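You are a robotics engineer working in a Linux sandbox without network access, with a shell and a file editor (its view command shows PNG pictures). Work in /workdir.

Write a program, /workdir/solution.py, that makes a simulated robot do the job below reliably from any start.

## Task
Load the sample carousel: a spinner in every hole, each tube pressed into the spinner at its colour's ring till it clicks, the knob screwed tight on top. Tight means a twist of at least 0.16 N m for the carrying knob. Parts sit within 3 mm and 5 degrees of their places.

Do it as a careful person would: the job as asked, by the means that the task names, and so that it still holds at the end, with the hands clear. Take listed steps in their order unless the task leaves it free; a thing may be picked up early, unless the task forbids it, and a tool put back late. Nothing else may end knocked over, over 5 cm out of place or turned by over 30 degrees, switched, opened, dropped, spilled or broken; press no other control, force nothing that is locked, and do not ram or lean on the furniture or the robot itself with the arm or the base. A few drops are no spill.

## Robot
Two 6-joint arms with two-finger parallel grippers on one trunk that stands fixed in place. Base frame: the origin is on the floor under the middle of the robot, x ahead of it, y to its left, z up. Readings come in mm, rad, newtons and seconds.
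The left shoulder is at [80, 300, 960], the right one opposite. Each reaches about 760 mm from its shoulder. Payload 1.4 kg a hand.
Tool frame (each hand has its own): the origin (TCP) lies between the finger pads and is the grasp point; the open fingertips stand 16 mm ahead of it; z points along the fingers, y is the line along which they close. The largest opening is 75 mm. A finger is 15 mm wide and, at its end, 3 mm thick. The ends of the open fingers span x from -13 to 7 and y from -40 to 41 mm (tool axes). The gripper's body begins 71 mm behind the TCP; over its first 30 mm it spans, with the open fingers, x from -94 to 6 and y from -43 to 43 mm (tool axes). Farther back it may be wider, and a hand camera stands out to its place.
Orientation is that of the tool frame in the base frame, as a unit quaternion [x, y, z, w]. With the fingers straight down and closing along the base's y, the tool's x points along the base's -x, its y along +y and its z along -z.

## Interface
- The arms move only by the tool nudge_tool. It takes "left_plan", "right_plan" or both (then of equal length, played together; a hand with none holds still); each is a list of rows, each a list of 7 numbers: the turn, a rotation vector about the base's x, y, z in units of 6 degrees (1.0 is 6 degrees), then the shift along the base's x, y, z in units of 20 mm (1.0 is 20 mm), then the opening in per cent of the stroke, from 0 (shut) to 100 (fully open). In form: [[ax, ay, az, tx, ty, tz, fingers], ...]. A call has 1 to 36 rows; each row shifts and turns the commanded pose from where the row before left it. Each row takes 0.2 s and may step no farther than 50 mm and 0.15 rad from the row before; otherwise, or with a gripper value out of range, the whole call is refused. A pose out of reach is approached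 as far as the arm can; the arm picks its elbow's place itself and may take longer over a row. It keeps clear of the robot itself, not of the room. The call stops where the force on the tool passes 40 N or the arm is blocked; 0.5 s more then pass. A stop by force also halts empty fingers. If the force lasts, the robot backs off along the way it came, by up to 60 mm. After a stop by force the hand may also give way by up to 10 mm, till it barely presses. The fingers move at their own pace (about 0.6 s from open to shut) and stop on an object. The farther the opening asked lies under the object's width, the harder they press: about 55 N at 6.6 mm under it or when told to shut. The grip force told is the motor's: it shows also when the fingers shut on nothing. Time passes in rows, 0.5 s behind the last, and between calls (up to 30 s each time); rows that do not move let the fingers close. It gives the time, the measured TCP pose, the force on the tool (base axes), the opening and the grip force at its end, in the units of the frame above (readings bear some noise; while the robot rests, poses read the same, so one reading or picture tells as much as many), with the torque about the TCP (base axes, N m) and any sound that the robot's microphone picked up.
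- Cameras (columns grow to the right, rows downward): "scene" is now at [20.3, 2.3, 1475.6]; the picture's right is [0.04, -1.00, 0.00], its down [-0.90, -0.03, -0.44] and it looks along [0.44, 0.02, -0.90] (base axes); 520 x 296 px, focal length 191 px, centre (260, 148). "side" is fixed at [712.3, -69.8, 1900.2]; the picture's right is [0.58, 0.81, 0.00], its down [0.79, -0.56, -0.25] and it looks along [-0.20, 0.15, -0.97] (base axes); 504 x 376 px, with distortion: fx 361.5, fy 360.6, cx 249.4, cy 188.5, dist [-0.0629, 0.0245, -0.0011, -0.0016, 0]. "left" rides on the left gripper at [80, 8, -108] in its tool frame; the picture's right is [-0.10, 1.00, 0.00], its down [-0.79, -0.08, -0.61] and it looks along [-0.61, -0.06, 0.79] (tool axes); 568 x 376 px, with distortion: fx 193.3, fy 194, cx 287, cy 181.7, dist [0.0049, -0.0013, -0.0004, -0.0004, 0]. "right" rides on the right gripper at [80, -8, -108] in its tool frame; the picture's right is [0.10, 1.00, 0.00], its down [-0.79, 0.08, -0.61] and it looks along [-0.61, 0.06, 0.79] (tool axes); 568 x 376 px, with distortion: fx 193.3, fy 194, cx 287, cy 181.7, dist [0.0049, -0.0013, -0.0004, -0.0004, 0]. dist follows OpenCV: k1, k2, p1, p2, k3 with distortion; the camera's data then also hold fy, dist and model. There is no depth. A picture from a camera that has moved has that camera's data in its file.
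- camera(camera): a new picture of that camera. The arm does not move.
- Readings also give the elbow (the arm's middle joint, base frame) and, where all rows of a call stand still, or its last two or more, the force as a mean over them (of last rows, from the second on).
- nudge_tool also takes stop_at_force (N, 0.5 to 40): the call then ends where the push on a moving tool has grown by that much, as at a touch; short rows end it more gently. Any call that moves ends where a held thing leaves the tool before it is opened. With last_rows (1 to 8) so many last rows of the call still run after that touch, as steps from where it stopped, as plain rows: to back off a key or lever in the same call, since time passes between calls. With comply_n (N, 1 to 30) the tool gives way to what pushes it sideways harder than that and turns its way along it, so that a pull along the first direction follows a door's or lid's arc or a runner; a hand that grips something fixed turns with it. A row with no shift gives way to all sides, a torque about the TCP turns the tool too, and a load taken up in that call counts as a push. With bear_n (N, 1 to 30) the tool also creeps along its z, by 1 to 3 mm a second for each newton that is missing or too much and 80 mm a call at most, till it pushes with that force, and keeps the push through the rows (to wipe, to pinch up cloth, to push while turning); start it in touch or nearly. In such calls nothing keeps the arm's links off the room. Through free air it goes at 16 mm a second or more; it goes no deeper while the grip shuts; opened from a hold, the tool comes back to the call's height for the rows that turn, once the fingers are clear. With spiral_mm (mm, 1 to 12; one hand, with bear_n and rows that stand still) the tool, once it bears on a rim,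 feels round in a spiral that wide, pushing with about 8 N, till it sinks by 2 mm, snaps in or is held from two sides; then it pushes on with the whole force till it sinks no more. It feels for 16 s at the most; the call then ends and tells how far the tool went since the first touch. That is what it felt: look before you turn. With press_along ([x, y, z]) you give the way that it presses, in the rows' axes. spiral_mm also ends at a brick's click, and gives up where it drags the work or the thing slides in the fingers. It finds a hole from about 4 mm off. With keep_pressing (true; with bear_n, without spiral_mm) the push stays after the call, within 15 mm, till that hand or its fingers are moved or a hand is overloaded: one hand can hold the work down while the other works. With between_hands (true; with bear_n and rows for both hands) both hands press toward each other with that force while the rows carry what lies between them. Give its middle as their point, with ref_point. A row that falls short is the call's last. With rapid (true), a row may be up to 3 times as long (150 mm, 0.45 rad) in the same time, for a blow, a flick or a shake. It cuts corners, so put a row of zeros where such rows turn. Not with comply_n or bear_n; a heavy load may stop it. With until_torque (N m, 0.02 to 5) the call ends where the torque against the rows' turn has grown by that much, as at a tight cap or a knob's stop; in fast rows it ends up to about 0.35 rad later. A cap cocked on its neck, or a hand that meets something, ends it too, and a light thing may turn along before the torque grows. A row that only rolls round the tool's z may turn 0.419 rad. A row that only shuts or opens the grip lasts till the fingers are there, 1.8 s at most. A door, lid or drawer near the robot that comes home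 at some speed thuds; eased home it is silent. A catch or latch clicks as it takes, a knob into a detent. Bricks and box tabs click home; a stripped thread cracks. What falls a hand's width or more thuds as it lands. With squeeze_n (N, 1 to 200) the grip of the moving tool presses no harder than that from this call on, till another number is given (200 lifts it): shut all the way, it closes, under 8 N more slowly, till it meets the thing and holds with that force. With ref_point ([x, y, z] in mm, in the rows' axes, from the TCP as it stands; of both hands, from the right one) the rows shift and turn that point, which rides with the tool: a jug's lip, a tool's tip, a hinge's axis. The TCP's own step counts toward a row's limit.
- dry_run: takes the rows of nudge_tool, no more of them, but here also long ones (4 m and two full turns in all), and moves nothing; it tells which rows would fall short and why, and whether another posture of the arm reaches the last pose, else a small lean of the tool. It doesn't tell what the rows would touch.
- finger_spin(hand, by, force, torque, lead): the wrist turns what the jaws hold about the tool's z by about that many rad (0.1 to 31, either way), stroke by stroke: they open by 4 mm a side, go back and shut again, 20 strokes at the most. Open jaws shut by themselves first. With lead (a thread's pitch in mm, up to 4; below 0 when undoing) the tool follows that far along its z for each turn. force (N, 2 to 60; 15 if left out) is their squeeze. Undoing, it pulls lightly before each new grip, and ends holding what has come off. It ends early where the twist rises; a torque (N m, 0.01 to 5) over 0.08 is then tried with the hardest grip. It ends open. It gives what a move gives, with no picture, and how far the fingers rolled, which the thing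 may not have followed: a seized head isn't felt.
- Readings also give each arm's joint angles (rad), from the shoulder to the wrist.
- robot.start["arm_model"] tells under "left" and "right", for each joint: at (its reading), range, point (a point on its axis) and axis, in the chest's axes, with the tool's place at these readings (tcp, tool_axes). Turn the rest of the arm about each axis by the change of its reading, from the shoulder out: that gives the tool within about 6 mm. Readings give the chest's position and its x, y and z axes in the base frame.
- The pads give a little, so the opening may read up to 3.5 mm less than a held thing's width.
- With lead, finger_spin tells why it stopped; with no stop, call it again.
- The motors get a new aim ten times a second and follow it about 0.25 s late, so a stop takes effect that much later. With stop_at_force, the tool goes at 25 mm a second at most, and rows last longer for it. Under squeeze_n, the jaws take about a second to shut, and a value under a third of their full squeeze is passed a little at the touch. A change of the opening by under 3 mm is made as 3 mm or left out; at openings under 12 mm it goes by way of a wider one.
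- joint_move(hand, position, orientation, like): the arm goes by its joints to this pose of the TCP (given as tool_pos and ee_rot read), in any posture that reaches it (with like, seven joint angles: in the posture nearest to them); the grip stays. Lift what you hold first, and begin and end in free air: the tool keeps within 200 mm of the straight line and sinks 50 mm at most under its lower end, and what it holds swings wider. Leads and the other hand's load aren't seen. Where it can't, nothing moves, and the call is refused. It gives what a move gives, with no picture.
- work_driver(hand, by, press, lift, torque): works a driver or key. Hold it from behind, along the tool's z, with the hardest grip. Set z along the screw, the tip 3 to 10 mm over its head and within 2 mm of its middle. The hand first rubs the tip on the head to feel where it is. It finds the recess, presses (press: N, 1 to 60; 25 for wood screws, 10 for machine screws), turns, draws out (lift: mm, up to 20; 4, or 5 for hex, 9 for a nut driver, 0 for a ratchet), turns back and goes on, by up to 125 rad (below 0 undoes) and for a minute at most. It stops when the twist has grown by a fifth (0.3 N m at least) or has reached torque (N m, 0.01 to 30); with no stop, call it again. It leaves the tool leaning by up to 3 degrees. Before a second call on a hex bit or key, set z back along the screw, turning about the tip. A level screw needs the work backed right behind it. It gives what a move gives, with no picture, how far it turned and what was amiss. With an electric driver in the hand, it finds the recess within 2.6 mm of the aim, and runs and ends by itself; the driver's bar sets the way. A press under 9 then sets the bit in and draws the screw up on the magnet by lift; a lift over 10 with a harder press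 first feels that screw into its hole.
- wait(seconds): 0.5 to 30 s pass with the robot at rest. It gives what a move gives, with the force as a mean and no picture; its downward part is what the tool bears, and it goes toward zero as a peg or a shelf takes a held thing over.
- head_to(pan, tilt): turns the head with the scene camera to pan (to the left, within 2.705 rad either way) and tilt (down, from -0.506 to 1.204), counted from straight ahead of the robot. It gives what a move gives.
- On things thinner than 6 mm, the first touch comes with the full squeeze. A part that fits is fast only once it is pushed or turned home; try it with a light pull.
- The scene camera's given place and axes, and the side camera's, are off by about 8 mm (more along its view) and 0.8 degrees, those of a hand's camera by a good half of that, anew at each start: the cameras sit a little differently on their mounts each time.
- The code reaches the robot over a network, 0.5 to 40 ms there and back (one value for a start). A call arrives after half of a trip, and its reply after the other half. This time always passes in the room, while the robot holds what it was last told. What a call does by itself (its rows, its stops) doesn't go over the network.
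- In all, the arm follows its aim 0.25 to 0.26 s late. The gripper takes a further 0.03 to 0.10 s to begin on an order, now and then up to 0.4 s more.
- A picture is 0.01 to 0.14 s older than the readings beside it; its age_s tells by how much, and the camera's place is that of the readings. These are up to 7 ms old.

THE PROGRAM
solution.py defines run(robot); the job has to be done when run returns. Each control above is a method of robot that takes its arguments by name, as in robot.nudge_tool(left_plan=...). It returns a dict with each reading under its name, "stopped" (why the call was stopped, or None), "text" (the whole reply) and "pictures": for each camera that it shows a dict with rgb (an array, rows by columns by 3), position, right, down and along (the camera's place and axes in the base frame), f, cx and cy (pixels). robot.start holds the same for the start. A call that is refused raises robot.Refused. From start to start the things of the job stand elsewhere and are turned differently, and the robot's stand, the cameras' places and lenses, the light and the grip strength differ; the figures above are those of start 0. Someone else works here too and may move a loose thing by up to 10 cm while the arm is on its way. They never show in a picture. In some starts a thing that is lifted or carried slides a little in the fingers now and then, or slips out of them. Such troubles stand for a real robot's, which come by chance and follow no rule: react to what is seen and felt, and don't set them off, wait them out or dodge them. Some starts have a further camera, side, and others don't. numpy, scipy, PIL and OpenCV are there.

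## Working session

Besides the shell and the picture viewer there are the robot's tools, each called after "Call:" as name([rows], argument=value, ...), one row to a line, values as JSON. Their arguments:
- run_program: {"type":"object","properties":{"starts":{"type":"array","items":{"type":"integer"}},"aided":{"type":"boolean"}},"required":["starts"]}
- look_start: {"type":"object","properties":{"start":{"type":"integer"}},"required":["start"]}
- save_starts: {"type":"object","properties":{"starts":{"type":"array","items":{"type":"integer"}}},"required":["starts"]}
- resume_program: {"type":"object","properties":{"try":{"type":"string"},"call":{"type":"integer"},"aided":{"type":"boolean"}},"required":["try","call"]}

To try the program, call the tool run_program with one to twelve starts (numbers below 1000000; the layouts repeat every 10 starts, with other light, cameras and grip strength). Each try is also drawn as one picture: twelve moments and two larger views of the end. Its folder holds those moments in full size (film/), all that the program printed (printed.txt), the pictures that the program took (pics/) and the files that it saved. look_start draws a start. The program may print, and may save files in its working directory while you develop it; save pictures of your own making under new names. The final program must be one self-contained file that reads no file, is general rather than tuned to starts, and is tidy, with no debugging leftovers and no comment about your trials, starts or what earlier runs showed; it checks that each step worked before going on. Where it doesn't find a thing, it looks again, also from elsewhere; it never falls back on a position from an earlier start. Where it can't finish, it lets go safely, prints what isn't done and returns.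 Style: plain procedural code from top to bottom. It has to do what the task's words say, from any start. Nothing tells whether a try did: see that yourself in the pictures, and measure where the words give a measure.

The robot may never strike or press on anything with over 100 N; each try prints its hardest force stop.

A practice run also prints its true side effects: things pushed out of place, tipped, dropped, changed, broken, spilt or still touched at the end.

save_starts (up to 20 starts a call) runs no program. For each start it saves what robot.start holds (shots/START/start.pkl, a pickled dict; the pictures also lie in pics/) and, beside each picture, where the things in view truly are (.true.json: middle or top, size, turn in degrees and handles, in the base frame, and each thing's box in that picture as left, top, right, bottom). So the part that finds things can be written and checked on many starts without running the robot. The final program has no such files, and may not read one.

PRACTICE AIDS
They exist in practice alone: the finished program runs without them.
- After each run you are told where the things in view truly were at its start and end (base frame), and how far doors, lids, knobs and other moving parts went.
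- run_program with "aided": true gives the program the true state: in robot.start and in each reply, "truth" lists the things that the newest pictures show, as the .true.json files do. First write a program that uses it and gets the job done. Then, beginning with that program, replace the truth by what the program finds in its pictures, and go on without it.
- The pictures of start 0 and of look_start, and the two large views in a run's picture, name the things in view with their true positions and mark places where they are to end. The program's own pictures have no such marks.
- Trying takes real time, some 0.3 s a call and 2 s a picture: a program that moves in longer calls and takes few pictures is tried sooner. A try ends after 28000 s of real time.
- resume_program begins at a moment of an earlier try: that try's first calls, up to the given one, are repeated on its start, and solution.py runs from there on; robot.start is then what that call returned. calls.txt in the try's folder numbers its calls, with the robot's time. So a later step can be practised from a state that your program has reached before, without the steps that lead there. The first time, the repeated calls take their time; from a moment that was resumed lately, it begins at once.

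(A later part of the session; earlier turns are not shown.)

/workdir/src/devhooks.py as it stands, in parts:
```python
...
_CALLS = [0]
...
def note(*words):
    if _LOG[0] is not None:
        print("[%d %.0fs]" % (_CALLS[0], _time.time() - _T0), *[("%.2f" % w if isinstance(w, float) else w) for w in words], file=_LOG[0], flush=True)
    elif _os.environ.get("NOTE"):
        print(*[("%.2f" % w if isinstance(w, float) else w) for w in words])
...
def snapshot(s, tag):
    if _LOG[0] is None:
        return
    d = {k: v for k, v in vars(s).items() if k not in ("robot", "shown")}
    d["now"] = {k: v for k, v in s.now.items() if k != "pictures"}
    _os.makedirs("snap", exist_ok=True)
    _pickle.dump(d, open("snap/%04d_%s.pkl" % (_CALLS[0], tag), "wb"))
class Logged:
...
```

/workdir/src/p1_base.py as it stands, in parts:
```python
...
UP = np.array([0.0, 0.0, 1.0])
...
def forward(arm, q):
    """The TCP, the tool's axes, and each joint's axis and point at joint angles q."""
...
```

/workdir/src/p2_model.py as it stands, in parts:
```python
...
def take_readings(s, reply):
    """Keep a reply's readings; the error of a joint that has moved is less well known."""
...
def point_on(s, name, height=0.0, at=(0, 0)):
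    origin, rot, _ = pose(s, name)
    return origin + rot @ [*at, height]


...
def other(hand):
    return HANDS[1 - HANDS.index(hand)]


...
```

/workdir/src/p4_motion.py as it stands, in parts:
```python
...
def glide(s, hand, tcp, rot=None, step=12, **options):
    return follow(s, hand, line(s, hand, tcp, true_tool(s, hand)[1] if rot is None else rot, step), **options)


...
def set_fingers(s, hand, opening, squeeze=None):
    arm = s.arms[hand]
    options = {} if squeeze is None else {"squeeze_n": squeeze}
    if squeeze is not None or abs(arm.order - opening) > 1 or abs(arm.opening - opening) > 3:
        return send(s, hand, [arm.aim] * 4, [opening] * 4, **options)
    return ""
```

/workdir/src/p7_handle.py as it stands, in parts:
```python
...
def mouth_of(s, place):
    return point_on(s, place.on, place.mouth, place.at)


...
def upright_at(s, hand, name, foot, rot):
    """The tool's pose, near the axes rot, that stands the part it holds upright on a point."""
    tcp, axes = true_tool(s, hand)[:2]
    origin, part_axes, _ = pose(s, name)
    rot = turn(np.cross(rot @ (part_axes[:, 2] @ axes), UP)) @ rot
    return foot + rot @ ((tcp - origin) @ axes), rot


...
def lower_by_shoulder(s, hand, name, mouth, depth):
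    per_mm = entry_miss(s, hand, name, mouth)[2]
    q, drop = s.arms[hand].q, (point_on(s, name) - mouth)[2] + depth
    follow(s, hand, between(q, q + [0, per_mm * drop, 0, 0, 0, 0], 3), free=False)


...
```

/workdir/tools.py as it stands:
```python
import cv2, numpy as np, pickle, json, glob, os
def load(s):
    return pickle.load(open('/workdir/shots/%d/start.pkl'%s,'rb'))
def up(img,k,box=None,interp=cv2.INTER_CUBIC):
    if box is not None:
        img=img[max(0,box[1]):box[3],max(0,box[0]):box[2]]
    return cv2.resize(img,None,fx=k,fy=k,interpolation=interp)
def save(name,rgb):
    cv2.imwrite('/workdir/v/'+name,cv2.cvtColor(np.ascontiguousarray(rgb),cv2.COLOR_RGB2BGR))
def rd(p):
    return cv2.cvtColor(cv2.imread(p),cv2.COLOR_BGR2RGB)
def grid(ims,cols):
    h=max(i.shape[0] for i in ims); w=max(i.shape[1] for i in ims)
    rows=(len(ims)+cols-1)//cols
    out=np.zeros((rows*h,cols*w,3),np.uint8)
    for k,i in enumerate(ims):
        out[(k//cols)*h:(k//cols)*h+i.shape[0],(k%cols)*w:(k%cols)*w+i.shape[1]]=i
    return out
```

```bash
cd /workdir; cat src/p6_look.py src/p7_handle.py
```

```text
# ---------------------------------------------------------------- looking

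def photograph(s, camera):
    picture = s.robot.camera(camera=camera)["pictures"][camera]
    snapshot(s, camera)  #DEV
    return picture


def look(s, hand, names=None, picture=None):
    """Refine the estimate by a hand's picture; tells for each body how much of it was seen."""
    picture = picture or photograph(s, hand)
    result = fit_picture(s, hand, picture, sorted(bodies(s)) if names is None else names)
    note("look", hand, brief(result))  #DEV
    return result


def shown(result, names):
    """The share of the bodies' expected edges that a fit found, and how many it expected."""
    shares, counts = np.array([result.get(name, (0, 0)) for name in names], float).T
    return shares @ counts / max(counts.sum(), 1), counts.sum()


def viewpoint(s, hand, sights, distances, dips, earlier=(), busy=None, ignore=()):
    """A free posture from which a hand's camera sees some points, from another side than earlier.

    busy lists postures of the other arm that have to stay free as well.
    """
    arm, target = s.arms[hand], sights.mean(0)
    azimuth, distance, dip, aside, lower = combinations(
        np.arange(-180, 180, 12) * DEG, distances, dips, [-0.45, 0, 0.45], [0, 0.2])
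    eyes = target - distance[:, None] * (np.cos(dip)[:, None] * level(azimuth) - np.outer(np.sin(dip), UP))
    rot = tool_axes(azimuth + aside, 70 * DEG - dip + lower)
    q = inverse(arm, eyes - rot @ arm.eye, rot)
    room = room_of(arm, q)
    cost = (3 * np.log(distance) + effort(arm.q, q) / 1500 + 0.7 * np.abs(aside) + lower + 3 * np.abs(dip - dips[0])
            + 3 * np.maximum(0.4 - room, 0) + sum(3 * np.cos(azimuth - e) ** 2 for e in earlier))
    order = np.argsort(cost)
    order = order[room[order] > 0.15][:900]
    balls, things = hand_balls(s, hand, OPEN, True), obstacles(s, hand, postures=busy)
    scene, best = draw_scene(s, {}, sorted(bodies(s) - set(ignore)), [other(hand)]), (np.inf, None)
    for batch in np.array_split(order, len(order) // 60 + 1):
        if not len(batch) or cost[batch[0]] > best[0]:
            break
        for k in batch[clearance(s, hand, q[batch], balls, things) > 28]:
            hidden = np.mean(cast(scene, eyes[k], sights)[0] < length_of(sights - eyes[k]) - 6)
            best = min(best, (cost[k] + 6 * hidden, k))
    if best[1] is None:
        raise Setback(f"no place for the {hand} camera")
    k = best[1]
    return joints_for(s, hand, eyes[k] - rot[k] @ arm.eye, rot[k]), azimuth[k]


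def adopt(s, hand, picture, name, place):
    """Move the estimate so that a body lies where a search of a hand's picture found it."""
    height, radius, yaws = SOUGHT[kind_of(name)]
    origin, rot, _ = pose(s, name)
    period = len(yaws) * 9 * DEG
    yaw = bearing(rot[:, 0]) + (place[3] - bearing(rot[:, 0]) + period / 2) % period - period / 2
    marks = np.repeat(level(np.arange(4) * np.pi / 2) * radius * (len(yaws) > 1) + height * UP, 2, 0)
    seen = project(hand_lens(s, hand, picture), [*place[1:3], origin[2]] + marks @ turn(yaw * UP).T)
    mean, firmness = s.x.copy(), np.linalg.inv(s.cov)
    for _ in range(3):
        known = {}
        lens = hand_lens(s, hand, picture, known)
        origin, rot, _ = pose(s, name, known)
        edges = SimpleNamespace(points=origin + marks @ rot.T, across=np.tile(lens.axes.T[:2], (4, 1)),
                                tangents=np.tile(lens.axes.T[1::-1], (4, 1)),
                                owners=np.array([name] * 8), guess=np.zeros(8))
        linearise(lens, edges)
        offsets = ((seen - edges.pixels) * edges.normals).sum(1)
        information, _ = solve_edges(s, mean, firmness, body_maps(s, hand, lens, [name], known), edges,
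                                     offsets, np.full(8, 0.1), [1e4])
    s.cov = np.linalg.inv(information)


def recognise(s, hand, picture, name, reach):
    """Search a hand's picture for a body near its estimate, and keep the find if its edges fit."""
    for place in search(s, hand_lens(s, hand, picture), picture, name, point_on(s, name), reach)[:3]:
        trial = copy_of(s)
        adopt(trial, hand, picture, name, place)
        share, count = shown(fit_picture(trial, hand, picture, carried_by(s, name)), carried_by(s, name))
        note("recognise", hand, name, np.array(place), "share %.2f of %d" % (share, count))  #DEV
        if place[0] > 0.3 and share > 0.5 and count > 20:
            s.x, s.cov = trial.x, trial.cov
            return True
    return False


def top_points(s, name):
    height, radius, _ = SOUGHT[kind_of(name)]
    origin, rot, _ = pose(s, name)
    ring = level(np.arange(8) * np.pi / 4) * radius * [0.8, 0.8 if name == "carousel" else 0.4, 0]
    return origin + (ring + (height + (70 if name == "tube rack" else 8)) * UP) @ rot.T


def inspect(s, hand, name, earlier, reach):
    """Look at a body from above, from a side not among the earlier ones; gives the picture if it is there."""
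    goal, azimuth = viewpoint(s, hand, top_points(s, name), [260, 310, 370, 450, 550],
                              np.array([48, 38, 28, 18]) * DEG, earlier)
    earlier.append(azimuth)
    travel(s, hand, goal)
    picture = photograph(s, hand)
    return picture if recognise(s, hand, picture, name, reach) else None


def nearer_hand(s, point):
    return min(HANDS, key=lambda hand: length_of(point - s.arms[hand].points[1]))


def fold(s, hand, swing=0.0):
    """Draw an arm in beside the trunk, turned outward by swing."""
    travel(s, hand, np.array([-swing, -0.7, 2.15, 1.05, np.pi / 2, 0]))


def turn_head(s, point):
    off = point - s.robot.start["pictures"]["scene"]["position"]
    tilt = min(np.arctan2(-off[2], length_of(off[:2])), 1.2)
    take_readings(s, s.robot.head_to(pan=float(bearing(off)), tilt=float(tilt)))


# ---------------------------------------------------------------- the survey

FAIR_SCORE = {"carousel": 0.55, "spinner rack": 0.6, "tube rack": 0.47, "knob": 0.7}


def overview(s, names):
    """Places where the head camera sees each of these bodies, with the arms folded out of its way."""
    places = {name: [] for name in names}
    middle = s.middle
    for swing in (0.0, 0.9, 1.7, -0.7):
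        for hand in HANDS:
            fold(s, hand, swing)
        turn_head(s, middle)
        picture = photograph(s, "scene")
        for name in names:
            places[name] += search(s, lens_of(picture), picture, name, middle, 500)
            places[name].sort(reverse=True)
            note("overview", name, np.array(places[name][:2]).ravel())  #DEV
        if all(found and found[0][0] > FAIR_SCORE[kind_of(name)] for name, found in places.items()):
            break
    return places


def confirm(s, name, places):
    """Check the places of a body with a hand's camera till it is found; gives two views of it."""
    for _, x, y, yaw in places[:3]:
        put(s, name, [x, y], yaw)
        hand, earlier, views = nearer_hand(s, point_on(s, name)), [], []
        for _ in range(3):
            picture = inspect(s, hand, name, earlier, 90)
            if picture:
                views.append((picture, hand_lens(s, hand, picture), pose(s, name)[:2]))
            if len(views) == 2:
                return views
    raise Setback(f"the {name} was not found")


def sort_tubes(s, views):
    """Tell by their collars' colours which tube stands in which slot of the rack."""
    misfit = np.zeros((8, 8))
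    wanted = features(np.array(list(COLOURS.values()), float))
    near = np.column_stack(combinations([-3, 0, 3], [-3, 0, 3], [RACK_FLOOR + COLLAR_FOOT + 8]))
    slots = np.column_stack([SLOTS, np.zeros(8)])[:, None]
    for picture, lens, (origin, rot) in views:
        image = cv2.GaussianBlur(picture["rgb"].astype(np.float32), (0, 0), 0.8)
        top = sample(image, project(lens, origin + (slots * 0.7 + BLOCKS["tube rack"][2] * UP) @ rot.T))
        balance = BLOCKS["tube rack"][4] / np.median(top, (0, 1))
        collars = features(sample(image, project(lens, origin + (slots + near) @ rot.T)) * balance)
        misfit += length_of(collars[:, :, None] - wanted).min(1)
    for slot, colour in zip(*linear_sum_assignment(misfit)):
        seat_part(s, TUBES[colour], "tube rack", [*SLOTS[slot], RACK_FLOOR + 30],
                  [0.4, 0.4, 0.1, 0.016, 0.016], pivot=30)
        note("slot", slot, TUBES[colour], misfit[slot, colour], np.sort(misfit[slot])[:2])  #DEV


def survey(s):
    """Find the carousel, the racks with their parts, and the knob."""
    for hand, arm in s.arms.items():
        follow(s, hand, between(arm.q, arm.q - [0, 0.4, 0, 0, 0, 0], 25))
        look(s, hand, [hand])
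    for name, slot in zip(SPINNERS, SLOTS):
        seat_part(s, name, "spinner rack", [*slot, RACK_FLOOR + 20], [0.4, 0.4, 0.1, 0.01, 0.01], pivot=20)
    s.middle = 540 * level(np.array(s.now["head pan, tilt"][0])) + BENCH_Z * UP
    places = overview(s, STANDS + ("knob",))
    for name, found in places.items():
        if not found:
            raise Setback(f"the {name} was not found")
        put(s, name, found[0][1:3], found[0][3])
    s.middle = point_on(s, "carousel")
    back = unit(np.cross(point_on(s, "spinner rack") - point_on(s, "tube rack"), UP))
    back *= np.sign(back @ s.middle)
    s.walls.append([*-back, back @ s.middle + 150])
    for hand in HANDS:
        look(s, hand, [hand])
    sort_tubes(s, confirm(s, "tube rack", places["tube rack"]))
    look(s, nearer_hand(s, point_on(s, "tube rack")))
    fold(s, nearer_hand(s, point_on(s, "tube rack")))
    for name in ("spinner rack", "knob", "carousel"):
        confirm(s, name, places[name])
    hand = other(nearer_hand(s, s.middle))
    fold(s, other(hand))
    inspect(s, hand, "carousel", [], 90)
    fold(s, hand)


# ---------------------------------------------------------------- planning a transfer

TILTS = np.arange(33, 91, 3) * DEG
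ASIDES = np.arange(-70, 71, 7) * DEG
APPROACH, HOVER = 45.0, 22.0
# For each sort of part: the height on it at which it is gripped, its width there, the opening
# round it, the squeeze, and how far it is lifted to come clear of its rack.
GRIPS = {"spinner": SimpleNamespace(height=66.0, width=25.0, opening=42.0, squeeze=25, lift=62.0),
         "tube": SimpleNamespace(height=151.0, width=12.0, opening=32.0, squeeze=25, lift=78.0),
         "knob": SimpleNamespace(height=24.0, width=35.0, opening=54.0, squeeze=25, lift=50.0)}


def grip_of(name):
    return GRIPS["tube" if name in TUBES else kind_of(name)]


def place_for(s, name, hole):
    """Where a part goes: the body that takes it, the height of the mouth there, and how deep it sinks."""
    if name in SPINNERS:
        return SimpleNamespace(on="carousel", at=HOLES[hole], mouth=PLATE_Z, depth=STEM_LEN, hole=hole)
    if name in TUBES:
        return SimpleNamespace(on=spinner_at(s, hole), at=(0, 0), mouth=SPINNER_LEN, depth=COLLAR_FOOT, hole=hole)
    return SimpleNamespace(on="carousel", at=(0, 0), mouth=STUD_Z, depth=STUD_Z - POST_Z, hole=None)


def spinner_at(s, hole):
    for name in SPINNERS:
        if name in s.parts and s.parts[name].on == "carousel" and s.parts[name].slot == hole:
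            return name
    return None


def mouth_of(s, place):
    return point_on(s, place.on, place.mouth, place.at)


def stances(s, hand, point):
    """The tool's axes for each tilt and each direction from which a hand may come at a point."""
    tilt, aside = combinations(TILTS, ASIDES)
    return tool_axes(bearing(point - s.arms[hand].points[0]) + aside, tilt)


def strain(s, hand, tcp, rot, balls, things, wanted=None):
    """A cost for each pose that grows near the joints' limits and near obstacles."""
    q = joints_for(s, hand, np.broadcast_to(tcp, (len(rot), 3)), rot)
    room, cost = room_of(s.arms[hand], q), np.full(len(rot), np.inf)
    ok = (room > 0.02) & (True if wanted is None else wanted)
    if ok.any():
        gap = clearance(s, hand, q[ok], balls, things)
        cost[ok] = (np.maximum(1 - room[ok] / 0.35, 0) ** 2 + 4 * np.maximum(1 - gap / 12, 0) ** 2
                    + np.where(gap < 2, np.inf, 0) + 0.25 * (q[ok, 4] - np.pi / 2) ** 2)
    return cost


def plan_transfer(s, hand, name, place):
    """The best way for a hand to take an upright part to its place, tilted alike at both ends."""
    grip = grip_of(name)
    things = obstacles(s, hand, [name], postures=[])
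    balls = hand_balls(s, hand, grip.opening, False)
    source, mouth = point_on(s, name, grip.height), mouth_of(s, place)
    takes, puts = stances(s, hand, source), stances(s, hand, mouth)
    take = strain(s, hand, source, takes, balls, things)
    for tcp in (source - APPROACH * takes[:, :, 2], source + grip.lift * UP):
        take += 0.5 * strain(s, hand, tcp, takes, balls, things, np.isfinite(take))
    hover = strain(s, hand, mouth + (grip.height + HOVER) * UP, puts, balls, things)
    balls = hand_balls(s, hand, grip.width + 14, False)
    depths = np.linspace(min(place.depth - 2, 0.14 * place.depth + 5), place.depth - 2, 8)
    lowered = [hover]
    for depth in depths:
        lowered.append(strain(s, hand, mouth + (grip.height - depth) * UP, puts, balls, things,
                              np.isfinite(lowered[-1])))
    lowered = hover + np.array(lowered[1:]) + 0.025 * (place.depth - depths)[:, None]
    take, put_cost = (c.reshape(len(TILTS), -1) for c in (take, lowered.min(0)))
    total = take.min(1) + put_cost.min(1) + 0.5 * (TILTS - 50 * DEG) ** 2
    t = np.argmin(total)
    a, b = t * len(ASIDES) + take[t].argmin(), t * len(ASIDES) + put_cost[t].argmin()
    return SimpleNamespace(hand=hand, cost=total[t], take=takes[a], put=puts[b], tilt=TILTS[t],
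                           depth=depths[lowered[:, b].argmin()])


def best_transfer(s, name, place):
    first = nearer_hand(s, point_on(s, name))
    plan = plan_transfer(s, first, name, place)
    if plan.cost > 6:
        plan = min(plan, plan_transfer(s, other(first), name, place), key=lambda p: p.cost)
    return plan


# ---------------------------------------------------------------- taking a part

def make_way(s, hand, postures):
    """Fold the other arm if it stands near where this one is going."""
    balls = hand_balls(s, other(hand), OPEN, True)
    things = obstacles(s, other(hand), bodies(s), postures)
    things.boxes, things.walls = [], things.walls[:1]
    if clearance(s, other(hand), s.arms[other(hand)].q, balls, things)[0] < 30:
        fold(s, other(hand))


def hold(s, hand, name, height):
    """Say that a part, where it is now, lies between a hand's pads."""
    tcp, rot = true_tool(s, hand)[:2]
    origin, axes, _ = pose(s, name)
    axis = unit(axes[:, 2] @ rot * [1, 0, 1])
    seat_part(s, name, hand, (origin + height * axes[:, 2] - tcp) @ rot * [1, 0, 1], [0.8, 0.3, 0.6, 0.01, 0.015],
              pivot=height, axes=np.column_stack([np.cross([0, 1, 0], axis), [0, 1, 0], axis]))


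def holds(s, hand, name):
    return -5 < s.arms[hand].opening - grip_of(name).width < 3


def take(s, name, plan):
    hand, grip, rot = plan.hand, grip_of(name), plan.take
    before = lambda: point_on(s, name, grip.height) - APPROACH * rot[:, 2]
    goal = joints_for(s, hand, before(), rot)
    make_way(s, hand, [goal])
    set_fingers(s, hand, grip.opening)
    travel(s, hand, goal)
    share, count = shown(look(s, hand), [name])
    if share < 0.45 or count < 10:
        raise Setback(f"the {name} is not where it was")
    if length_of(np.cross(before() - true_tool(s, hand)[0], rot[:, 2])) > 4:
        glide(s, hand, before(), rot)
    glide(s, hand, point_on(s, name, grip.height), rot)
    look(s, hand)
    for _ in range(3):
        miss = point_on(s, name, grip.height) - true_tool(s, hand)[0]
        note("take miss", miss @ rot)  #DEV
        if length_of(miss) < 2:
            break
        glide(s, hand, point_on(s, name, grip.height), rot)
    set_fingers(s, hand, 0, grip.squeeze)
    note("gripped", s.arms[hand].opening, s.now[hand + "_grip_force"])  #DEV
    if not holds(s, hand, name):
        raise Setback(f"the {name} is not between the fingers")
    hold(s, hand, name, grip.height)
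    glide(s, hand, true_tool(s, hand)[0] + grip.lift * UP, step=8, free=False)
    look(s, hand)
    note("in hand", s.x[s.index[name]] / [1, 1, 1, DEG, DEG])  #DEV


# ---------------------------------------------------------------- setting a part in

def upright_at(s, hand, name, foot, rot):
    """The tool's pose, near the axes rot, that stands the part it holds upright on a point."""
    tcp, axes = true_tool(s, hand)[:2]
    origin, part_axes, _ = pose(s, name)
    rot = turn(np.cross(rot @ (part_axes[:, 2] @ axes), UP)) @ rot
    return foot + rot @ ((tcp - origin) @ axes), rot


def entry_miss(s, hand, name, mouth):
    """By how much a held part's foot would miss a mouth if the shoulder alone lowered it.

    Also gives how each joint moves that landing point, and the shoulder's turn per mm down.
    """
    axes, points = true_tool(s, hand)[2:4]
    foot = point_on(s, name)
    moves = np.cross(axes, foot - points)
    slide = moves[1] / moves[1, 2]
    return (foot - slide * (foot - mouth)[2] - mouth)[:2], (moves - np.outer(moves[:, 2], slide))[:, :2], -1 / moves[1, 2]


def steer(s, hand, name, place, tolerance):
    """Bring a held part's foot over its mouth by the wrist alone, which moves most finely."""
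    for attempt in range(6):
        miss, moves, _ = entry_miss(s, hand, name, mouth_of(s, place))
        note("steer miss", miss, "gap", (point_on(s, name) - mouth_of(s, place))[2])  #DEV
        if length_of(miss) < tolerance:
            break
        change = np.linalg.solve(moves[3:5].T, -miss)
        change *= np.abs(change) * length_of(moves[3:5]) > 0.5 * tolerance
        follow(s, hand, [s.arms[hand].q + [0, 0, 0, *change, 0]])
    return attempt


def lower_by_shoulder(s, hand, name, mouth, depth):
    per_mm = entry_miss(s, hand, name, mouth)[2]
    q, drop = s.arms[hand].q, (point_on(s, name) - mouth)[2] + depth
    follow(s, hand, between(q, q + [0, per_mm * drop, 0, 0, 0, 0], 3), free=False)


def watch(s, hand, name, place, plan, earlier):
    """Set the other hand's camera where it sees the mouth and the foot of the part that goes in."""
    mouth = mouth_of(s, place)
    busy = [joints_for(s, hand, *upright_at(s, hand, name, mouth + rise * UP, plan.put))
            for rise in (HOVER + 20, -plan.depth)]
    sights = mouth + np.outer([2, 10, 22, 36], UP)
    goal, azimuth = viewpoint(s, other(hand), sights, [170, 200, 240, 290, 350, 430, 520],
                              np.array([20, 12, 28, 36]) * DEG, earlier, busy, [name])
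    earlier.append(azimuth)
    travel(s, other(hand), goal)


def set_in(s, name, place, plan):
    hand, watcher = plan.hand, other(plan.hand)
    over = lambda rise: upright_at(s, hand, name, mouth_of(s, place) + rise * UP, plan.put)
    earlier = [bearing(plan.put[:, 2])]
    watch(s, hand, name, place, plan, earlier)
    look(s, watcher)
    travel(s, hand, joints_for(s, hand, *over(HOVER)))
    loosen(s, name, [1, 0.1, 1, 0.003, 0.02])
    look(s, hand)
    look(s, watcher)
    note("in hand", s.x[s.index[name]] / [1, 1, 1, DEG, DEG])  #DEV
    glide(s, hand, *over(9))
    for _ in range(4):
        look(s, hand)
        look(s, watcher)
        if steer(s, hand, name, place, 0.8) == 0:
            break
    lower_by_shoulder(s, hand, name, mouth_of(s, place), 6)
    look(s, watcher)
    note("entered", point_on(s, name) - mouth_of(s, place), s.now[hand + "_ft_force"])  #DEV
    glide(s, hand, *over(-plan.depth), step=5, free=False)
    look(s, watcher)
    note("lowered", point_on(s, name) - mouth_of(s, place), "of", plan.depth, s.now[hand + "_ft_force"])  #DEV
    set_fingers(s, hand, grip_of(name).width + 14)
    seat_part(s, name, place.on, [*place.at, place.mouth], [0.4, 0.4, 3, 0.02, 0.02], pivot=place.depth, slot=place.hole)
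    glide(s, hand, true_tool(s, hand)[0] + (plan.depth + 15) * UP)
    look(s, watcher)
    look(s, hand)
    note("seated", s.x[s.index[name]] / [1, 1, 1, DEG, DEG])  #DEV
```

```bash
cd /workdir; cat src/devhooks.py x3.py dev.py build.py
```

```text
import pickle as _pickle, time as _time, os as _os, traceback as _tb
np.set_printoptions(precision=2, suppress=True, linewidth=250)
_T0 = _time.time()
_CALLS = [0]
_LOG = [None]
def note(*words):
    if _LOG[0] is not None:
        print("[%d %.0fs]" % (_CALLS[0], _time.time() - _T0), *[("%.2f" % w if isinstance(w, float) else w) for w in words], file=_LOG[0], flush=True)
    elif _os.environ.get("NOTE"):
        print(*[("%.2f" % w if isinstance(w, float) else w) for w in words])
def brief(result):
    return " ".join("%s:%.2f/%d" % (str(k).replace(" tube", "T").replace("spinner ", "S"), *v) for k, v in result.items() if v[1] >= 8)
def snapshot(s, tag):
    if _LOG[0] is None:
        return
    d = {k: v for k, v in vars(s).items() if k not in ("robot", "shown")}
    d["now"] = {k: v for k, v in s.now.items() if k != "pictures"}
    _os.makedirs("snap", exist_ok=True)
    _pickle.dump(d, open("snap/%04d_%s.pkl" % (_CALLS[0], tag), "wb"))
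class Logged:
    def __init__(self, robot):
        self.r = robot
        self.start, self.Refused = robot.start, robot.Refused
        _LOG[0] = open("log.txt", "w")
        self.f = open("calls.pkl", "wb")
    def __getattr__(self, name):
        def call(**kw):
            o = getattr(self.r, name)(**kw)
            _CALLS[0] += 1
            _pickle.dump((_CALLS[0], name, kw, {k: v for k, v in o.items() if k != "pictures"}), self.f); self.f.flush()
            known = ("clock", "left_", "right_", "left joints", "right joints", "chest", "head pan")
            extra = [l for l in o.get("text", "").split("\n") if l.strip() and not l.startswith(known)]
            if name != "camera" and (extra or o.get("stopped")):
                note("TEXT", name, o.get("stopped"), extra)
            return o
        return call
def friction(s):
    hand = "right"; arm = s.arms[hand]
    for h, a in s.arms.items():
        follow(s, h, between(a.q, a.q - [0, 0.4, 0, 0, 0, 0], 25))
    goal = inverse(arm, np.array([620., -20, 1060]), tool_axes(0.45, 75 * DEG))
    fold(s, "left"); travel(s, hand, goal); follow(s, hand, [goal])
    for j in (3, 4, 5, 0):
        e = np.eye(6)[j] * DEG; base = arm.aim.copy(); q0 = arm.q.copy()
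        half = np.diff(LAG, axis=0)[0][j] / 2 / DEG
        step = 0.1 if j else 0.04
        out = []
        for k in range(14):
            send(s, hand, [base + e * (0.7 * half + step * k)] * 2); out.append((arm.q - q0)[j] / DEG)
        note("ramp", j, np.array(out))
        out = []
        for k in (0, 0, 0, 1, 2, 3, 4, 5, 6, 7, 8):
            t = base + e * (half + step * k)
            send(s, hand, [t - e * (2 * half + 10 * step)] * 3 + [t - e * 5 * step] + [t] * 4); out.append((arm.q - q0)[j] / DEG)
        note("approach", j, np.array(out))
        out = []
        for k in (0, 0, 1, 2, 3, 4, 5, 6):
            t = base + e * (step * k)
            send(s, hand, [t + e * half * a for a in (2.2, -2.1, 2.0, -1.9, 1.8, -1.7, 1.6, -1.5, 1.4, -1.3, 1.2, -1.1, 1, 0)]); out.append((arm.q - q0)[j] / DEG)
        note("dither", j, np.array(out))
    for k in range(3):
        p, r = forward(arm, goal + k * 0.05)[:2]
        o = s.robot.joint_move(hand=hand, position=p.tolist(), orientation=Rotation.from_matrix(r).as_quat().tolist()); take_readings(s, o)
        note("joint_move", (arm.q - goal - k * 0.05) / DEG)
        arm.aim = goal + k * 0.05
        follow(s, hand, between(arm.q, goal + k * 0.05 + 0.04, 10))


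def run(robot):
    s = new_state(Logged(robot))
    if _os.getcwd().endswith("12"):
        return friction(s)
    try:
        survey(s)
        snapshot(s, "surveyed")
        for hole in (3, 4, 1, 0):
            left = [n for n in SPINNERS if s.parts[n].on != "carousel"]
            base = s.arms["left"].points[0]
            name = min(left, key=lambda n: length_of(point_on(s, n) - base))
            place = place_for(s, name, hole)
            plan = best_transfer(s, name, place)
            note("PLAN", name, hole, plan.hand, plan.cost, "tilt", plan.tilt / DEG, "depth", plan.depth)
            take(s, name, plan)
            set_in(s, name, place, plan)
        snapshot(s, "spinners")
        name = "green tube"; place = place_for(s, name, 3); plan = best_transfer(s, name, place)
        note("PLAN", name, plan.hand, plan.cost, "tilt", plan.tilt / DEG, "depth", plan.depth)
        take(s, name, plan)
        s.plan, s.place = plan, place
        snapshot(s, "tubeheld")
        hand, watcher = plan.hand, other(plan.hand)
        over = lambda rise: upright_at(s, hand, name, mouth_of(s, place) + rise * UP, plan.put)
        earlier = [bearing(plan.put[:, 2])]
        watch(s, hand, name, place, plan, earlier); look(s, watcher)
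        travel(s, hand, joints_for(s, hand, *over(HOVER)))
        look(s, hand); look(s, watcher)
        watch(s, hand, name, place, plan, earlier[1:]); look(s, watcher)
        glide(s, hand, *over(9)); look(s, watcher)
        snapshot(s, "hover")
    except Setback as e:
        print("SETBACK", e); note(_tb.format_exc())
import sys,types,pickle,time,copy
from tools import *
np.set_printoptions(precision=2,suppress=True,linewidth=200)
def loadsrc():
    m=types.ModuleType('sol');src=''.join(open(f).read() for f in sorted(glob.glob('/workdir/src/p*.py')))+open('/workdir/src/devhooks.py').read()
    exec(compile(src,'sol','exec'),m.__dict__);return m
def overlay(rgb,shown,k=3,box=None,gam=.7,text=''):
    im=up((255*(rgb/255.)**gam).astype('u1'),k).copy()
    if shown is not None:
        e,rest,ok=shown
        for u,o in zip(e.pixels,ok):
            cv2.circle(im,tuple(np.round((u*k+(k-1)/2)*16).astype(int)),12,(0,255,0) if o else (255,0,255),-1,cv2.LINE_AA,4)
    im=im[::-1,::-1]
    if box is not None: im=im[max(0,box[1])*k:box[3]*k,max(0,box[0])*k:box[2]*k]
    im=np.ascontiguousarray(im);cv2.putText(im,text,(5,20),0,0.6,(255,255,0),2)
    return im
def wire(M,s,hand,pic,names,k=8,centre=None,half=(40,40),gam=.6,text=''):
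    """zoomed crop with the model's edges as dots"""
    known={};lens=M.hand_lens(s,hand,pic,known)
    e=M.joined(M.outline(s,M.draw_scene(s,known),lens,names,known,spacing=1.2),M.finger_outline(s,hand,lens,known) if hand in names else None)
    u=M.project(lens,np.array(centre)[None])[0].round().astype(int)
    x0,y0=max(u[0]-half[0],0),max(u[1]-half[1],0)
    im=up((255*(pic['rgb']/255.)**gam).astype('u1'),k,(x0,y0,u[0]+half[0],u[1]+half[1])).copy()
    if e is not None:
        for p in M.project(lens,e.points): cv2.circle(im,tuple(np.round(((p-[x0,y0])*k+(k-1)/2)*16).astype(int)),16,(255,0,0),-1,cv2.LINE_AA,4)
    im=np.ascontiguousarray(im[::-1,::-1]);cv2.putText(im,text,(5,20),0,0.6,(255,255,0),2)
    return im

def rundir(n,start=None):
    return sorted(glob.glob('/workdir/runs/%03d_start%s'%(n,'*' if start is None else start)))[0]
def getpic(d,call,cam):
    S=[c for c,t in snaps(d) if t==cam];F=sorted((f for f in glob.glob(d+'/pics/*_%s.json'%cam) if not os.path.basename(f).startswith('000')),key=lambda f:int(os.path.basename(f).split('_')[0]))
    f=F[S.index(call)-len(S)]
    j=json.load(open(f));j['rgb']=rd(f[:-4]+'png');return j
def snaps(d): return [(int(os.path.basename(f)[:4]),os.path.basename(f)[5:-4]) for f in sorted(glob.glob(d+'/snap/*.pkl'))]
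def getsnap(d,call):
    f=sorted(glob.glob(d+'/snap/%04d_*.pkl'%call),key=lambda f:os.path.basename(f)[5:-4] not in('left','right','scene'))[0];s=types.SimpleNamespace(**pickle.load(open(f,'rb')));s.robot=None
    cam=os.path.basename(f)[5:-4]
    return s,cam,(getpic(d,call,cam) if cam in('left','right','scene') else None)
def getcalls(d):
    out=[];f=open(d+'/calls.pkl','rb')
    while True:
        try: out.append(pickle.load(f))
        except EOFError: return out
"""build.py final | build.py <devscript.py>"""
import sys,glob
src=''.join(open(f).read() for f in sorted(glob.glob('/workdir/src/p*.py')))
if sys.argv[1]=='final':
    src=''.join(l for l in src.splitlines(True) if not l.rstrip().endswith('#DEV'))
else:
    src+=open('/workdir/src/devhooks.py').read()
    if sys.argv[1]!='dev': src+='\n\n'+open(sys.argv[1]).read()
src=src.replace('import cv2\n','import cv2\n',1)
compile(src,'solution.py','exec')
open('/workdir/solution.py','w').write(src);print(len(src.splitlines()),'lines')
```

```bash
cd /workdir; tail -5 runs/009_start0/calls.txt | cut -c1-200; tail -22 runs/009_start0/log.txt | cut -c1-260; cat shots/0/*scene*.true.json 2>/dev/null | head -c 1500; ls shots/0 shots/0/pics | head -20
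```

```text
171 304.9 s camera
172 311.6 s nudge_tool
173 311.6 s camera
174 314.0 s nudge_tool
175 314.0 s camera
[156 395s] look right carousel:0.88/334 knob:1.00/34 S1:0.58/24 S2:0.57/47 S3:0.76/49 S4:0.85/68 S5:0.97/58 S6:0.74/43 S7:0.68/66 S8:0.88/24 Srack:0.69/39 yellowT:0.33/24
[157 396s] look left blackT:0.85/27 blueT:0.75/20 carousel:0.91/402 greenT:0.79/28 orangeT:0.82/28 purpleT:0.61/23 redT:0.75/20 S4:0.75/109 S6:0.71/89 S8:0.75/68 tube rack:0.47/59 yellowT:0.58/36
[157 396s] seated [-0.2   0.06  1.06  0.07  1.66]
[157 397s] PLAN green tube right 1.64 tilt 72.00 depth 90.03
[159 404s] follow right n 25 move [-42.22 -19.51  56.73 -61.08 -10.23  10.8 ] miss [ 0.1   0.72 -0.13 -0.06  0.03  0.32] mm [ 0.14  0.7  -2.93]
[160 406s] look right blackT:0.68/34 blueT:0.71/41 carousel:0.16/37 greenT:0.65/51 knob:0.50/10 orangeT:0.56/43 purpleT:0.68/37 redT:0.97/33 S1:0.58/45 S2:0.74/27 S3:0.71/28 S4:0.41/46 S5:0.69/32 S6:0.38/26 S7:0.50/52 S8:0.58/31 Srack:0.65/23 tube rack:0.57/98
[161 408s] follow right n 4 move [ 6.99 12.1  -5.64 -8.14  6.72  1.65] miss [ 0.23  0.34 -0.14 -0.23  0.16  0.47] mm [ 0.87  1.26 -0.53]
[162 409s] look right blackT:0.60/35 blueT:0.60/50 carousel:0.29/42 greenT:0.61/66 orangeT:0.61/38 purpleT:0.72/39 redT:0.76/25 S1:0.67/48 S2:0.71/28 S3:0.59/22 S4:0.56/48 S5:0.65/37 S6:0.45/31 S7:0.59/49 S8:0.41/27 Srack:0.79/19 tube rack:0.61/85 whiteT:0.35/
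[162 409s] take miss [-0.63 -1.64 -0.54]
[163 413s] gripped 10.60 24.30
[164 420s] follow right n 10 move [ -0.04 -16.38  -9.46  25.97  -0.07  -0.01] miss [ 0.26 -0.07  0.35 -0.82  0.18 -0.1 ] mm [0.31 1.15 0.59]
[165 421s] look right blackT:0.51/53 blueT:0.41/49 carousel:0.58/125 greenT:0.57/21 orangeT:0.41/61 purpleT:0.64/39 redT:0.54/50 S1:0.78/23 S3:0.67/30 S4:0.53/59 S5:0.61/36 S6:0.47/40 S7:0.50/34 S8:0.38/32 Srack:1.00/11 whiteT:0.07/41 yellowT:0.27/15
[165 421s] in hand [-0.04 -0.01  0.08  0.   -0.06]
[166 426s] follow left n 8 move [-21.35   8.7  -15.92  -5.12 -24.08 -13.45] miss [-0.25 -0.33 -0.3  -0.09 -0.1   0.16] mm [1.1  2.05 5.91]
[167 427s] look left carousel:0.81/108 S7:0.71/72 S8:0.73/63
[169 441s] follow right n 35 move [  41.16   67.26 -114.3    45.45   30.29   10.81] miss [ 0.04 -0.51 -1.26  0.39  0.02  0.01] mm [-1.12 -0.23 14.45]
[170 443s] look right greenT:0.57/21
[171 444s] look left carousel:0.82/108 S7:0.58/72 S8:0.65/63
[172 453s] follow left n 22 move [ 36.29 -19.55  24.36  25.86  75.38  68.33] miss [ 0.21  0.18  0.04 -0.13  0.02 -0.55] mm [-0.62 -1.18 -1.27]
[173 454s] look left carousel:0.93/348 S1:0.84/61 S2:0.86/64 S3:0.83/60 S4:0.83/83 S5:0.90/29 S6:0.90/63 S7:0.60/15 S8:0.86/28 Srack:0.72/25
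[174 459s] follow right n 3 move [-0.34 -1.66  8.6  -5.55 -0.31  0.41] miss [ 0.11  0.28  0.62 -0.58  0.19 -0.01] mm [ 0.43  1.16 -6.12]
[175 460s] look left carousel:0.92/348 S1:0.84/61 S2:0.84/64 S3:0.80/60 S4:0.82/83 S5:0.90/29 S6:0.87/67 S7:0.53/15 S8:0.82/28 Srack:0.72/25
shots/0:
pics
start.pkl

shots/0/pics:
000_left.json
000_left.png
000_left.true.json
000_right.json
000_right.png
000_right.true.json
000_scene.json
000_scene.png
000_scene.true.json
000_side.json
000_side.png
000_side.true.json
```

```bash
cd /workdir; python -c "
import json
for t in json.load(open('shots/0/pics/000_side.true.json')): print(json.dumps(t)[:330])
" | head -40
cat >> src/devhooks.py <<'EOF'
def resumed(robot, path):
    s = SimpleNamespace(**_pickle.load(open(path, "rb")))
    s.robot = Logged(robot)
    _CALLS[0] = int(_os.path.basename(path)[:4])
    if "left_tool_pos" in robot.start:
        s.now = robot.start
    return s
def truth(s, cam, *names):
    o = s.robot.camera(camera=cam); snapshot(s, cam)
    for t in o.get("truth", []):
        if any(n in t["name"] for n in names):
            note("TRUE", {k: v for k, v in t.items() if k not in ("box", "size")})
    return o["pictures"][cam]
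EOF
```

```text
"time_s"
"things"
```

```bash
cd /workdir; python -c "
import json
for t in json.load(open('shots/0/pics/000_side.true.json'))['things']: print(json.dumps(t)[:330])
" | head -40; grep -n "truth" e*.py explore_lib.py | head
```

```text
{"name": "sample carousel", "centre": [583.0, 21.0, 839.0], "size": [208.0, 208.0, 198.0], "yaw": -91.0, "tilt": 0, "foot_top_z": [740.0, 938.0], "box": [214, 183, 287, 255]}
{"name": "carousel spinner", "centre": [498.0, 190.0, 783.0], "size": [25.0, 25.0, 74.0], "yaw": 16.0, "tilt": 0, "foot_top_z": [746.0, 820.0], "box": [273, 164, 282, 174]}
{"name": "carousel spinner", "centre": [484.0, 238.0, 783.0], "size": [25.0, 25.0, 74.0], "yaw": 41.0, "tilt": 0, "foot_top_z": [746.0, 820.0], "box": [283, 152, 292, 162]}
{"name": "carousel spinner", "centre": [470.0, 286.0, 783.0], "size": [25.0, 25.0, 74.0], "yaw": 66.0, "tilt": 0, "foot_top_z": [746.0, 820.0], "box": [292, 142, 301, 151]}
{"name": "carousel spinner", "centre": [457.0, 334.0, 783.0], "size": [25.0, 25.0, 74.0], "yaw": 91.0, "tilt": 0, "foot_top_z": [746.0, 820.0]}
{"name": "carousel spinner", "centre": [549.0, 204.0, 783.0], "size": [25.0, 25.0, 74.0], "yaw": 116.0, "tilt": 0, "foot_top_z": [746.0, 820.0], "box": [287, 174, 296, 184]}
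{"name": "carousel spinner", "centre": [536.0, 252.0, 783.0], "size": [25.0, 25.0, 74.0], "yaw": 141.0, "tilt": 0, "foot_top_z": [746.0, 820.0], "box": [297, 162, 305, 172]}
{"name": "carousel spinner", "centre": [522.0, 300.0, 783.0], "size": [25.0, 25.0, 74.0], "yaw": 166.0, "tilt": 0, "foot_top_z": [746.0, 820.0], "box": [305, 151, 314, 161]}
{"name": "carousel spinner", "centre": [509.0, 349.0, 783.0], "size": [25.0, 25.0, 74.0], "yaw": -169.0, "tilt": 0, "foot_top_z": [746.0, 820.0], "box": [314, 140, 324, 150]}
{"name": "red-capped tube", "centre": [479.0, -233.0, 836.0], "size": [12.0, 12.0, 181.0], "yaw": 17.0, "tilt": 1, "foot_top_z": [746.0, 927.0], "box": [150, 236, 163, 244]}
{"name": "blue-capped tube", "centre": [414.0, -200.0, 836.0], "size": [12.0, 12.0, 181.0], "yaw": 17.0, "tilt": 1, "foot_top_z": [746.0, 927.0], "box": [148, 212, 161, 220]}
{"name": "yellow-capped tube", "centre": [451.0, -137.0, 836.0], "size": [12.0, 12.0, 181.0], "yaw": 17.0, "tilt": 1, "foot_top_z": [746.0, 927.0], "box": [175, 209, 184, 219]}
{"name": "green-capped tube", "centre": [441.0, -296.0, 836.0], "size": [12.0, 12.0, 181.0], "yaw": 17.0, "tilt": 1, "foot_top_z": [746.0, 927.0], "box": [123, 240, 140, 246]}
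{"name": "white-capped tube", "centre": [400.0, -153.0, 836.0], "size": [12.0, 12.0, 181.0], "yaw": 17.0, "tilt": 1, "foot_top_z": [746.0, 927.0], "box": [160, 198, 172, 209]}
{"name": "purple-capped tube", "centre": [464.0, -185.0, 836.0], "size": [12.0, 12.0, 181.0], "yaw": 17.0, "tilt": 1, "foot_top_z": [746.0, 927.0], "box": [162, 222, 174, 231]}
{"name": "orange-capped tube", "centre": [427.0, -248.0, 836.0], "size": [12.0, 12.0, 181.0], "yaw": 17.0, "tilt": 1, "foot_top_z": [746.0, 927.0], "box": [135, 225, 151, 234]}
e3.py:4:        o=g.last;print(t,o['left_tool_pos'],o['left_ft_force'],o['left_wrist_torque'],o['left_opening'],o['left_grip_force'],o['stopped'],[(x['centre'],x['yaw']) for x in g.call('camera',camera='scene')['truth'] if 'sample' in x['name']])
```

```bash
cd /workdir; cat > x4.py <<'EOF'
def press_aim(s, hand, force):
    arm = s.arms[hand]
    tcp, _, axes, points = forward(arm, arm.q)
    torque = np.cross(axes, tcp - points) @ force / 1000
    return torque / np.array([80, 80, 80, 10, 10, 10])

def run(robot):
    s = resumed(robot, "/workdir/runs/009_start0/snap/0175_hover.pkl")
    name, place, plan = "green tube", s.place, s.plan
    hand, watcher = plan.hand, other(plan.hand); arm = s.arms[hand]
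    over = lambda rise: upright_at(s, hand, name, mouth_of(s, place) + rise * UP, plan.put)
    def tell(t):
        note(t, "est", point_on(s, name) - mouth_of(s, place), "F", s.now[hand + "_ft_force"], "T", s.now[hand + "_wrist_torque"], arm.opening)
        truth(s, watcher, "green")
    try:
        tell("start")
        for d in (3, 8, 14):
            lower_by_shoulder(s, hand, name, mouth_of(s, place), d); tell("shoulder %d" % d)
        for d in (25, 40):
            glide(s, hand, *over(-d), step=4, free=False); tell("glide %d" % d)
        snapshot(s, "deep")
        set_fingers(s, hand, 30); tell("released")
        take_readings(s, s.robot.wait(seconds=2)); tell("waited")
        truth(s, hand, "green")
        snapshot(s, "released")
    except Setback as e:
        print("SETBACK", e); note(_tb.format_exc())
EOF
sed -i 's/for t in o.get("truth", \[\]):/for t in (o.get("truth") or []):/' src/devhooks.py; python build.py x4.py
```

```text
1515 lines
```

Call:
resume_program(try="009_start0", call=175, aided=true)

```text
start 0: the program ran to its end; ended at 332 s after 16 calls; force stops 0; side effects: none; picture: runs/010_start0/film.png
truly, at the start (base frame, mm): sample carousel middle [583.0, 21.0, 839.0], turned -91.0 degrees; carousel spinner middle [498.0, 190.0, 783.0], turned 16.0 degrees; carousel spinner middle [484.0, 238.0, 783.0], turned 41.0 degrees; carousel spinner middle [470.0, 286.0, 783.0], turned 66.0 degrees; carousel spinner middle [457.0, 334.0, 783.0], turned 91.0 degrees; carousel spinner middle [549.0, 204.0, 783.0], turned 116.0 degrees; carousel spinner middle [536.0, 252.0, 783.0], turned 141.0 degrees; carousel spinner middle [522.0, 300.0, 783.0], turned 166.0 degrees; carousel spinner middle [509.0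, 349.0, 783.0], turned -169.0 degrees; red-capped tube middle [479.0, -233.0, 836.0], turned 17.0 degrees; blue-capped tube middle [414.0, -200.0, 836.0], turned 17.0 degrees; yellow-capped tube middle [451.0, -137.0, 836.0], turned 17.0 degrees; green-capped tube middle [441.0, -296.0, 836.0], turned 17.0 degrees; white-capped tube middle [400.0, -153.0, 836.0], turned 17.0 degrees; purple-capped tube middle [464.0, -185.0, 836.0], turned 17.0 degrees; orange-capped tube middle [427.0, -248.0, 836.0], turned 17.0 degrees
truly, at the end (base frame, mm): sample carousel middle [583.0, 21.0, 839.0], turned -91.0 degrees; carousel spinner middle [498.0, 190.0, 783.0], turned 16.0 degrees; carousel spinner middle [556.0, 88.0, 861.0], turned 47.0 degrees; carousel spinner middle [649.0, -8.0, 861.0], turned 26.0 degrees; carousel spinner middle [650.0, 48.0, 861.0], turned 20.0 degrees; carousel spinner middle [550.0, 204.0, 783.0], turned 116.0 degrees; carousel spinner middle [536.0, 252.0, 783.0], turned 141.0 degrees; carousel spinner middle [522.0, 300.0, 783.0], turned 166.0 degrees; carousel spinner middle [516.0, 49.0, 861.0], turned 148.0 degrees; red-capped tube middle [479.0, -233.0, 836.0], turned 17.0 degrees; blue-capped tube middle [414.0, -200.0, 836.0], turned 17.0 degrees; yellow-capped tube middle [451.0, -137.0, 836.0], turned 17.0 degrees; green-capped tube middle [735.0, 100.0, 744.0], turned -161.0 degrees; white-capped tube middle [400.0, -153.0, 836.0], turned 17.0 degrees; purple-capped tube middle [464.0, -185.0, 836.0], turned 17.0 degrees; orange-capped tube middle [427.0, -248.0, 836.0], turned 17.0 degrees
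```

```bash
cd /workdir; cut -c1-330 runs/010_start0/log.txt
```

```text
[175 363s] start est [-0.11  0.4   2.86] F [1.4, 1.3, -0.6] T [-0.01, -0.04, -0.01] 10.40
[176 365s] TRUE {'name': 'green-capped tube', 'centre': [649.0, 49.0, 988.0], 'yaw': 25.0, 'tilt': 4, 'foot_top_z': [898.0, 1079.0]}
[177 369s] follow right n 2 move [0.  0.5 0.  0.  0.  0. ] miss [ 0.   -0.5   0.06 -0.11  0.    0.  ] mm [-0.55 -0.34  5.86]
[177 369s] shoulder 3 est [0.16 0.56 2.82] F [-0.8, 0.4, 0.6] T [-0.02, 0.09, 0.01] 10.40
[178 370s] TRUE {'name': 'green-capped tube', 'centre': [649.0, 49.0, 988.0], 'yaw': 25.0, 'tilt': 4, 'foot_top_z': [898.0, 1079.0]}
[179 375s] follow right n 3 move [0.   0.93 0.   0.   0.   0.  ] miss [ 0.   -0.82 -0.06  0.11  0.    0.  ] mm [-1.23 -0.75  9.58]
[179 375s] shoulder 8 est [0.08 0.51 2.17] F [-5.7, -4.3, -2.2] T [0.04, -0.05, -0.01] 10.40
[180 376s] TRUE {'name': 'green-capped tube', 'centre': [650.0, 49.0, 988.0], 'yaw': 25.0, 'tilt': 4, 'foot_top_z': [898.0, 1079.0]}
[181 383s] follow right n 5 move [0.   1.39 0.   0.   0.   0.  ] miss [ 0.   -1.11 -0.4  -0.11  0.    0.  ] mm [-0.78 -0.47 16.58]
[181 383s] shoulder 14 est [1.05 1.1  2.31] F [-1.2, -0.1, 2.3] T [-0.03, 0.11, 0.03] 10.40
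[182 384s] TRUE {'name': 'green-capped tube', 'centre': [650.0, 49.0, 988.0], 'yaw': 24.0, 'tilt': 4, 'foot_top_z': [898.0, 1079.0]}
[183 391s] follow right n 7 move [-0.11 -2.81 11.48 -8.87 -0.2   0.02] miss [ 0.11 -0.51 -1.62 -2.19  0.08 -0.02] mm [ 4.56  4.04 27.65]
[183 391s] glide 25 est [14.26  9.32  2.85] F [2.7, 2.0, 3.7] T [-0.09, 0.1, 0.01] 10.40
[184 392s] TRUE {'name': 'green-capped tube', 'centre': [652.0, 50.0, 988.0], 'yaw': 21.0, 'tilt': 5, 'foot_top_z': [897.0, 1079.0]}
[185 401s] follow right n 11 move [-0.11  0.46  5.34 -1.36 -0.08  0.02] miss [ 0.05 -0.86 -2.02 -3.97  0.02 -0.02] mm [ 8.    5.51 42.02]
[185 401s] glide 40 est [22.91 14.37  1.36] F [-0.4, 1.0, 3.5] T [-0.05, 0.11, -0.02] 10.40
[186 402s] TRUE {'name': 'green-capped tube', 'centre': [654.0, 51.0, 988.0], 'yaw': 19.0, 'tilt': 6, 'foot_top_z': [897.0, 1079.0]}
[187 404s] TEXT nudge_tool None ['heard: thud']
[187 404s] released est [ 11.42   7.4  -15.93] F [-0.1, 0.3, 0.6] T [0.04, -0.05, 0.01] 29.60
[188 406s] TRUE {'name': 'green-capped tube', 'centre': [735.0, 100.0, 744.0], 'yaw': -161.0, 'tilt': 89, 'foot_top_z': [735.0, 754.0]}
[189 408s] waited est [ 11.42   7.4  -15.93] F [0.0, 0.2, 1.0] T [0.04, -0.03, 0.01] 29.60
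[190 409s] TRUE {'name': 'green-capped tube', 'centre': [735.0, 100.0, 744.0], 'yaw': -161.0, 'tilt': 89, 'foot_top_z': [735.0, 754.0]}
[191 410s] TRUE {'name': 'green-capped tube', 'centre': [735.0, 100.0, 744.0], 'yaw': -161.0, 'tilt': 89, 'foot_top_z': [735.0, 754.0]}
```

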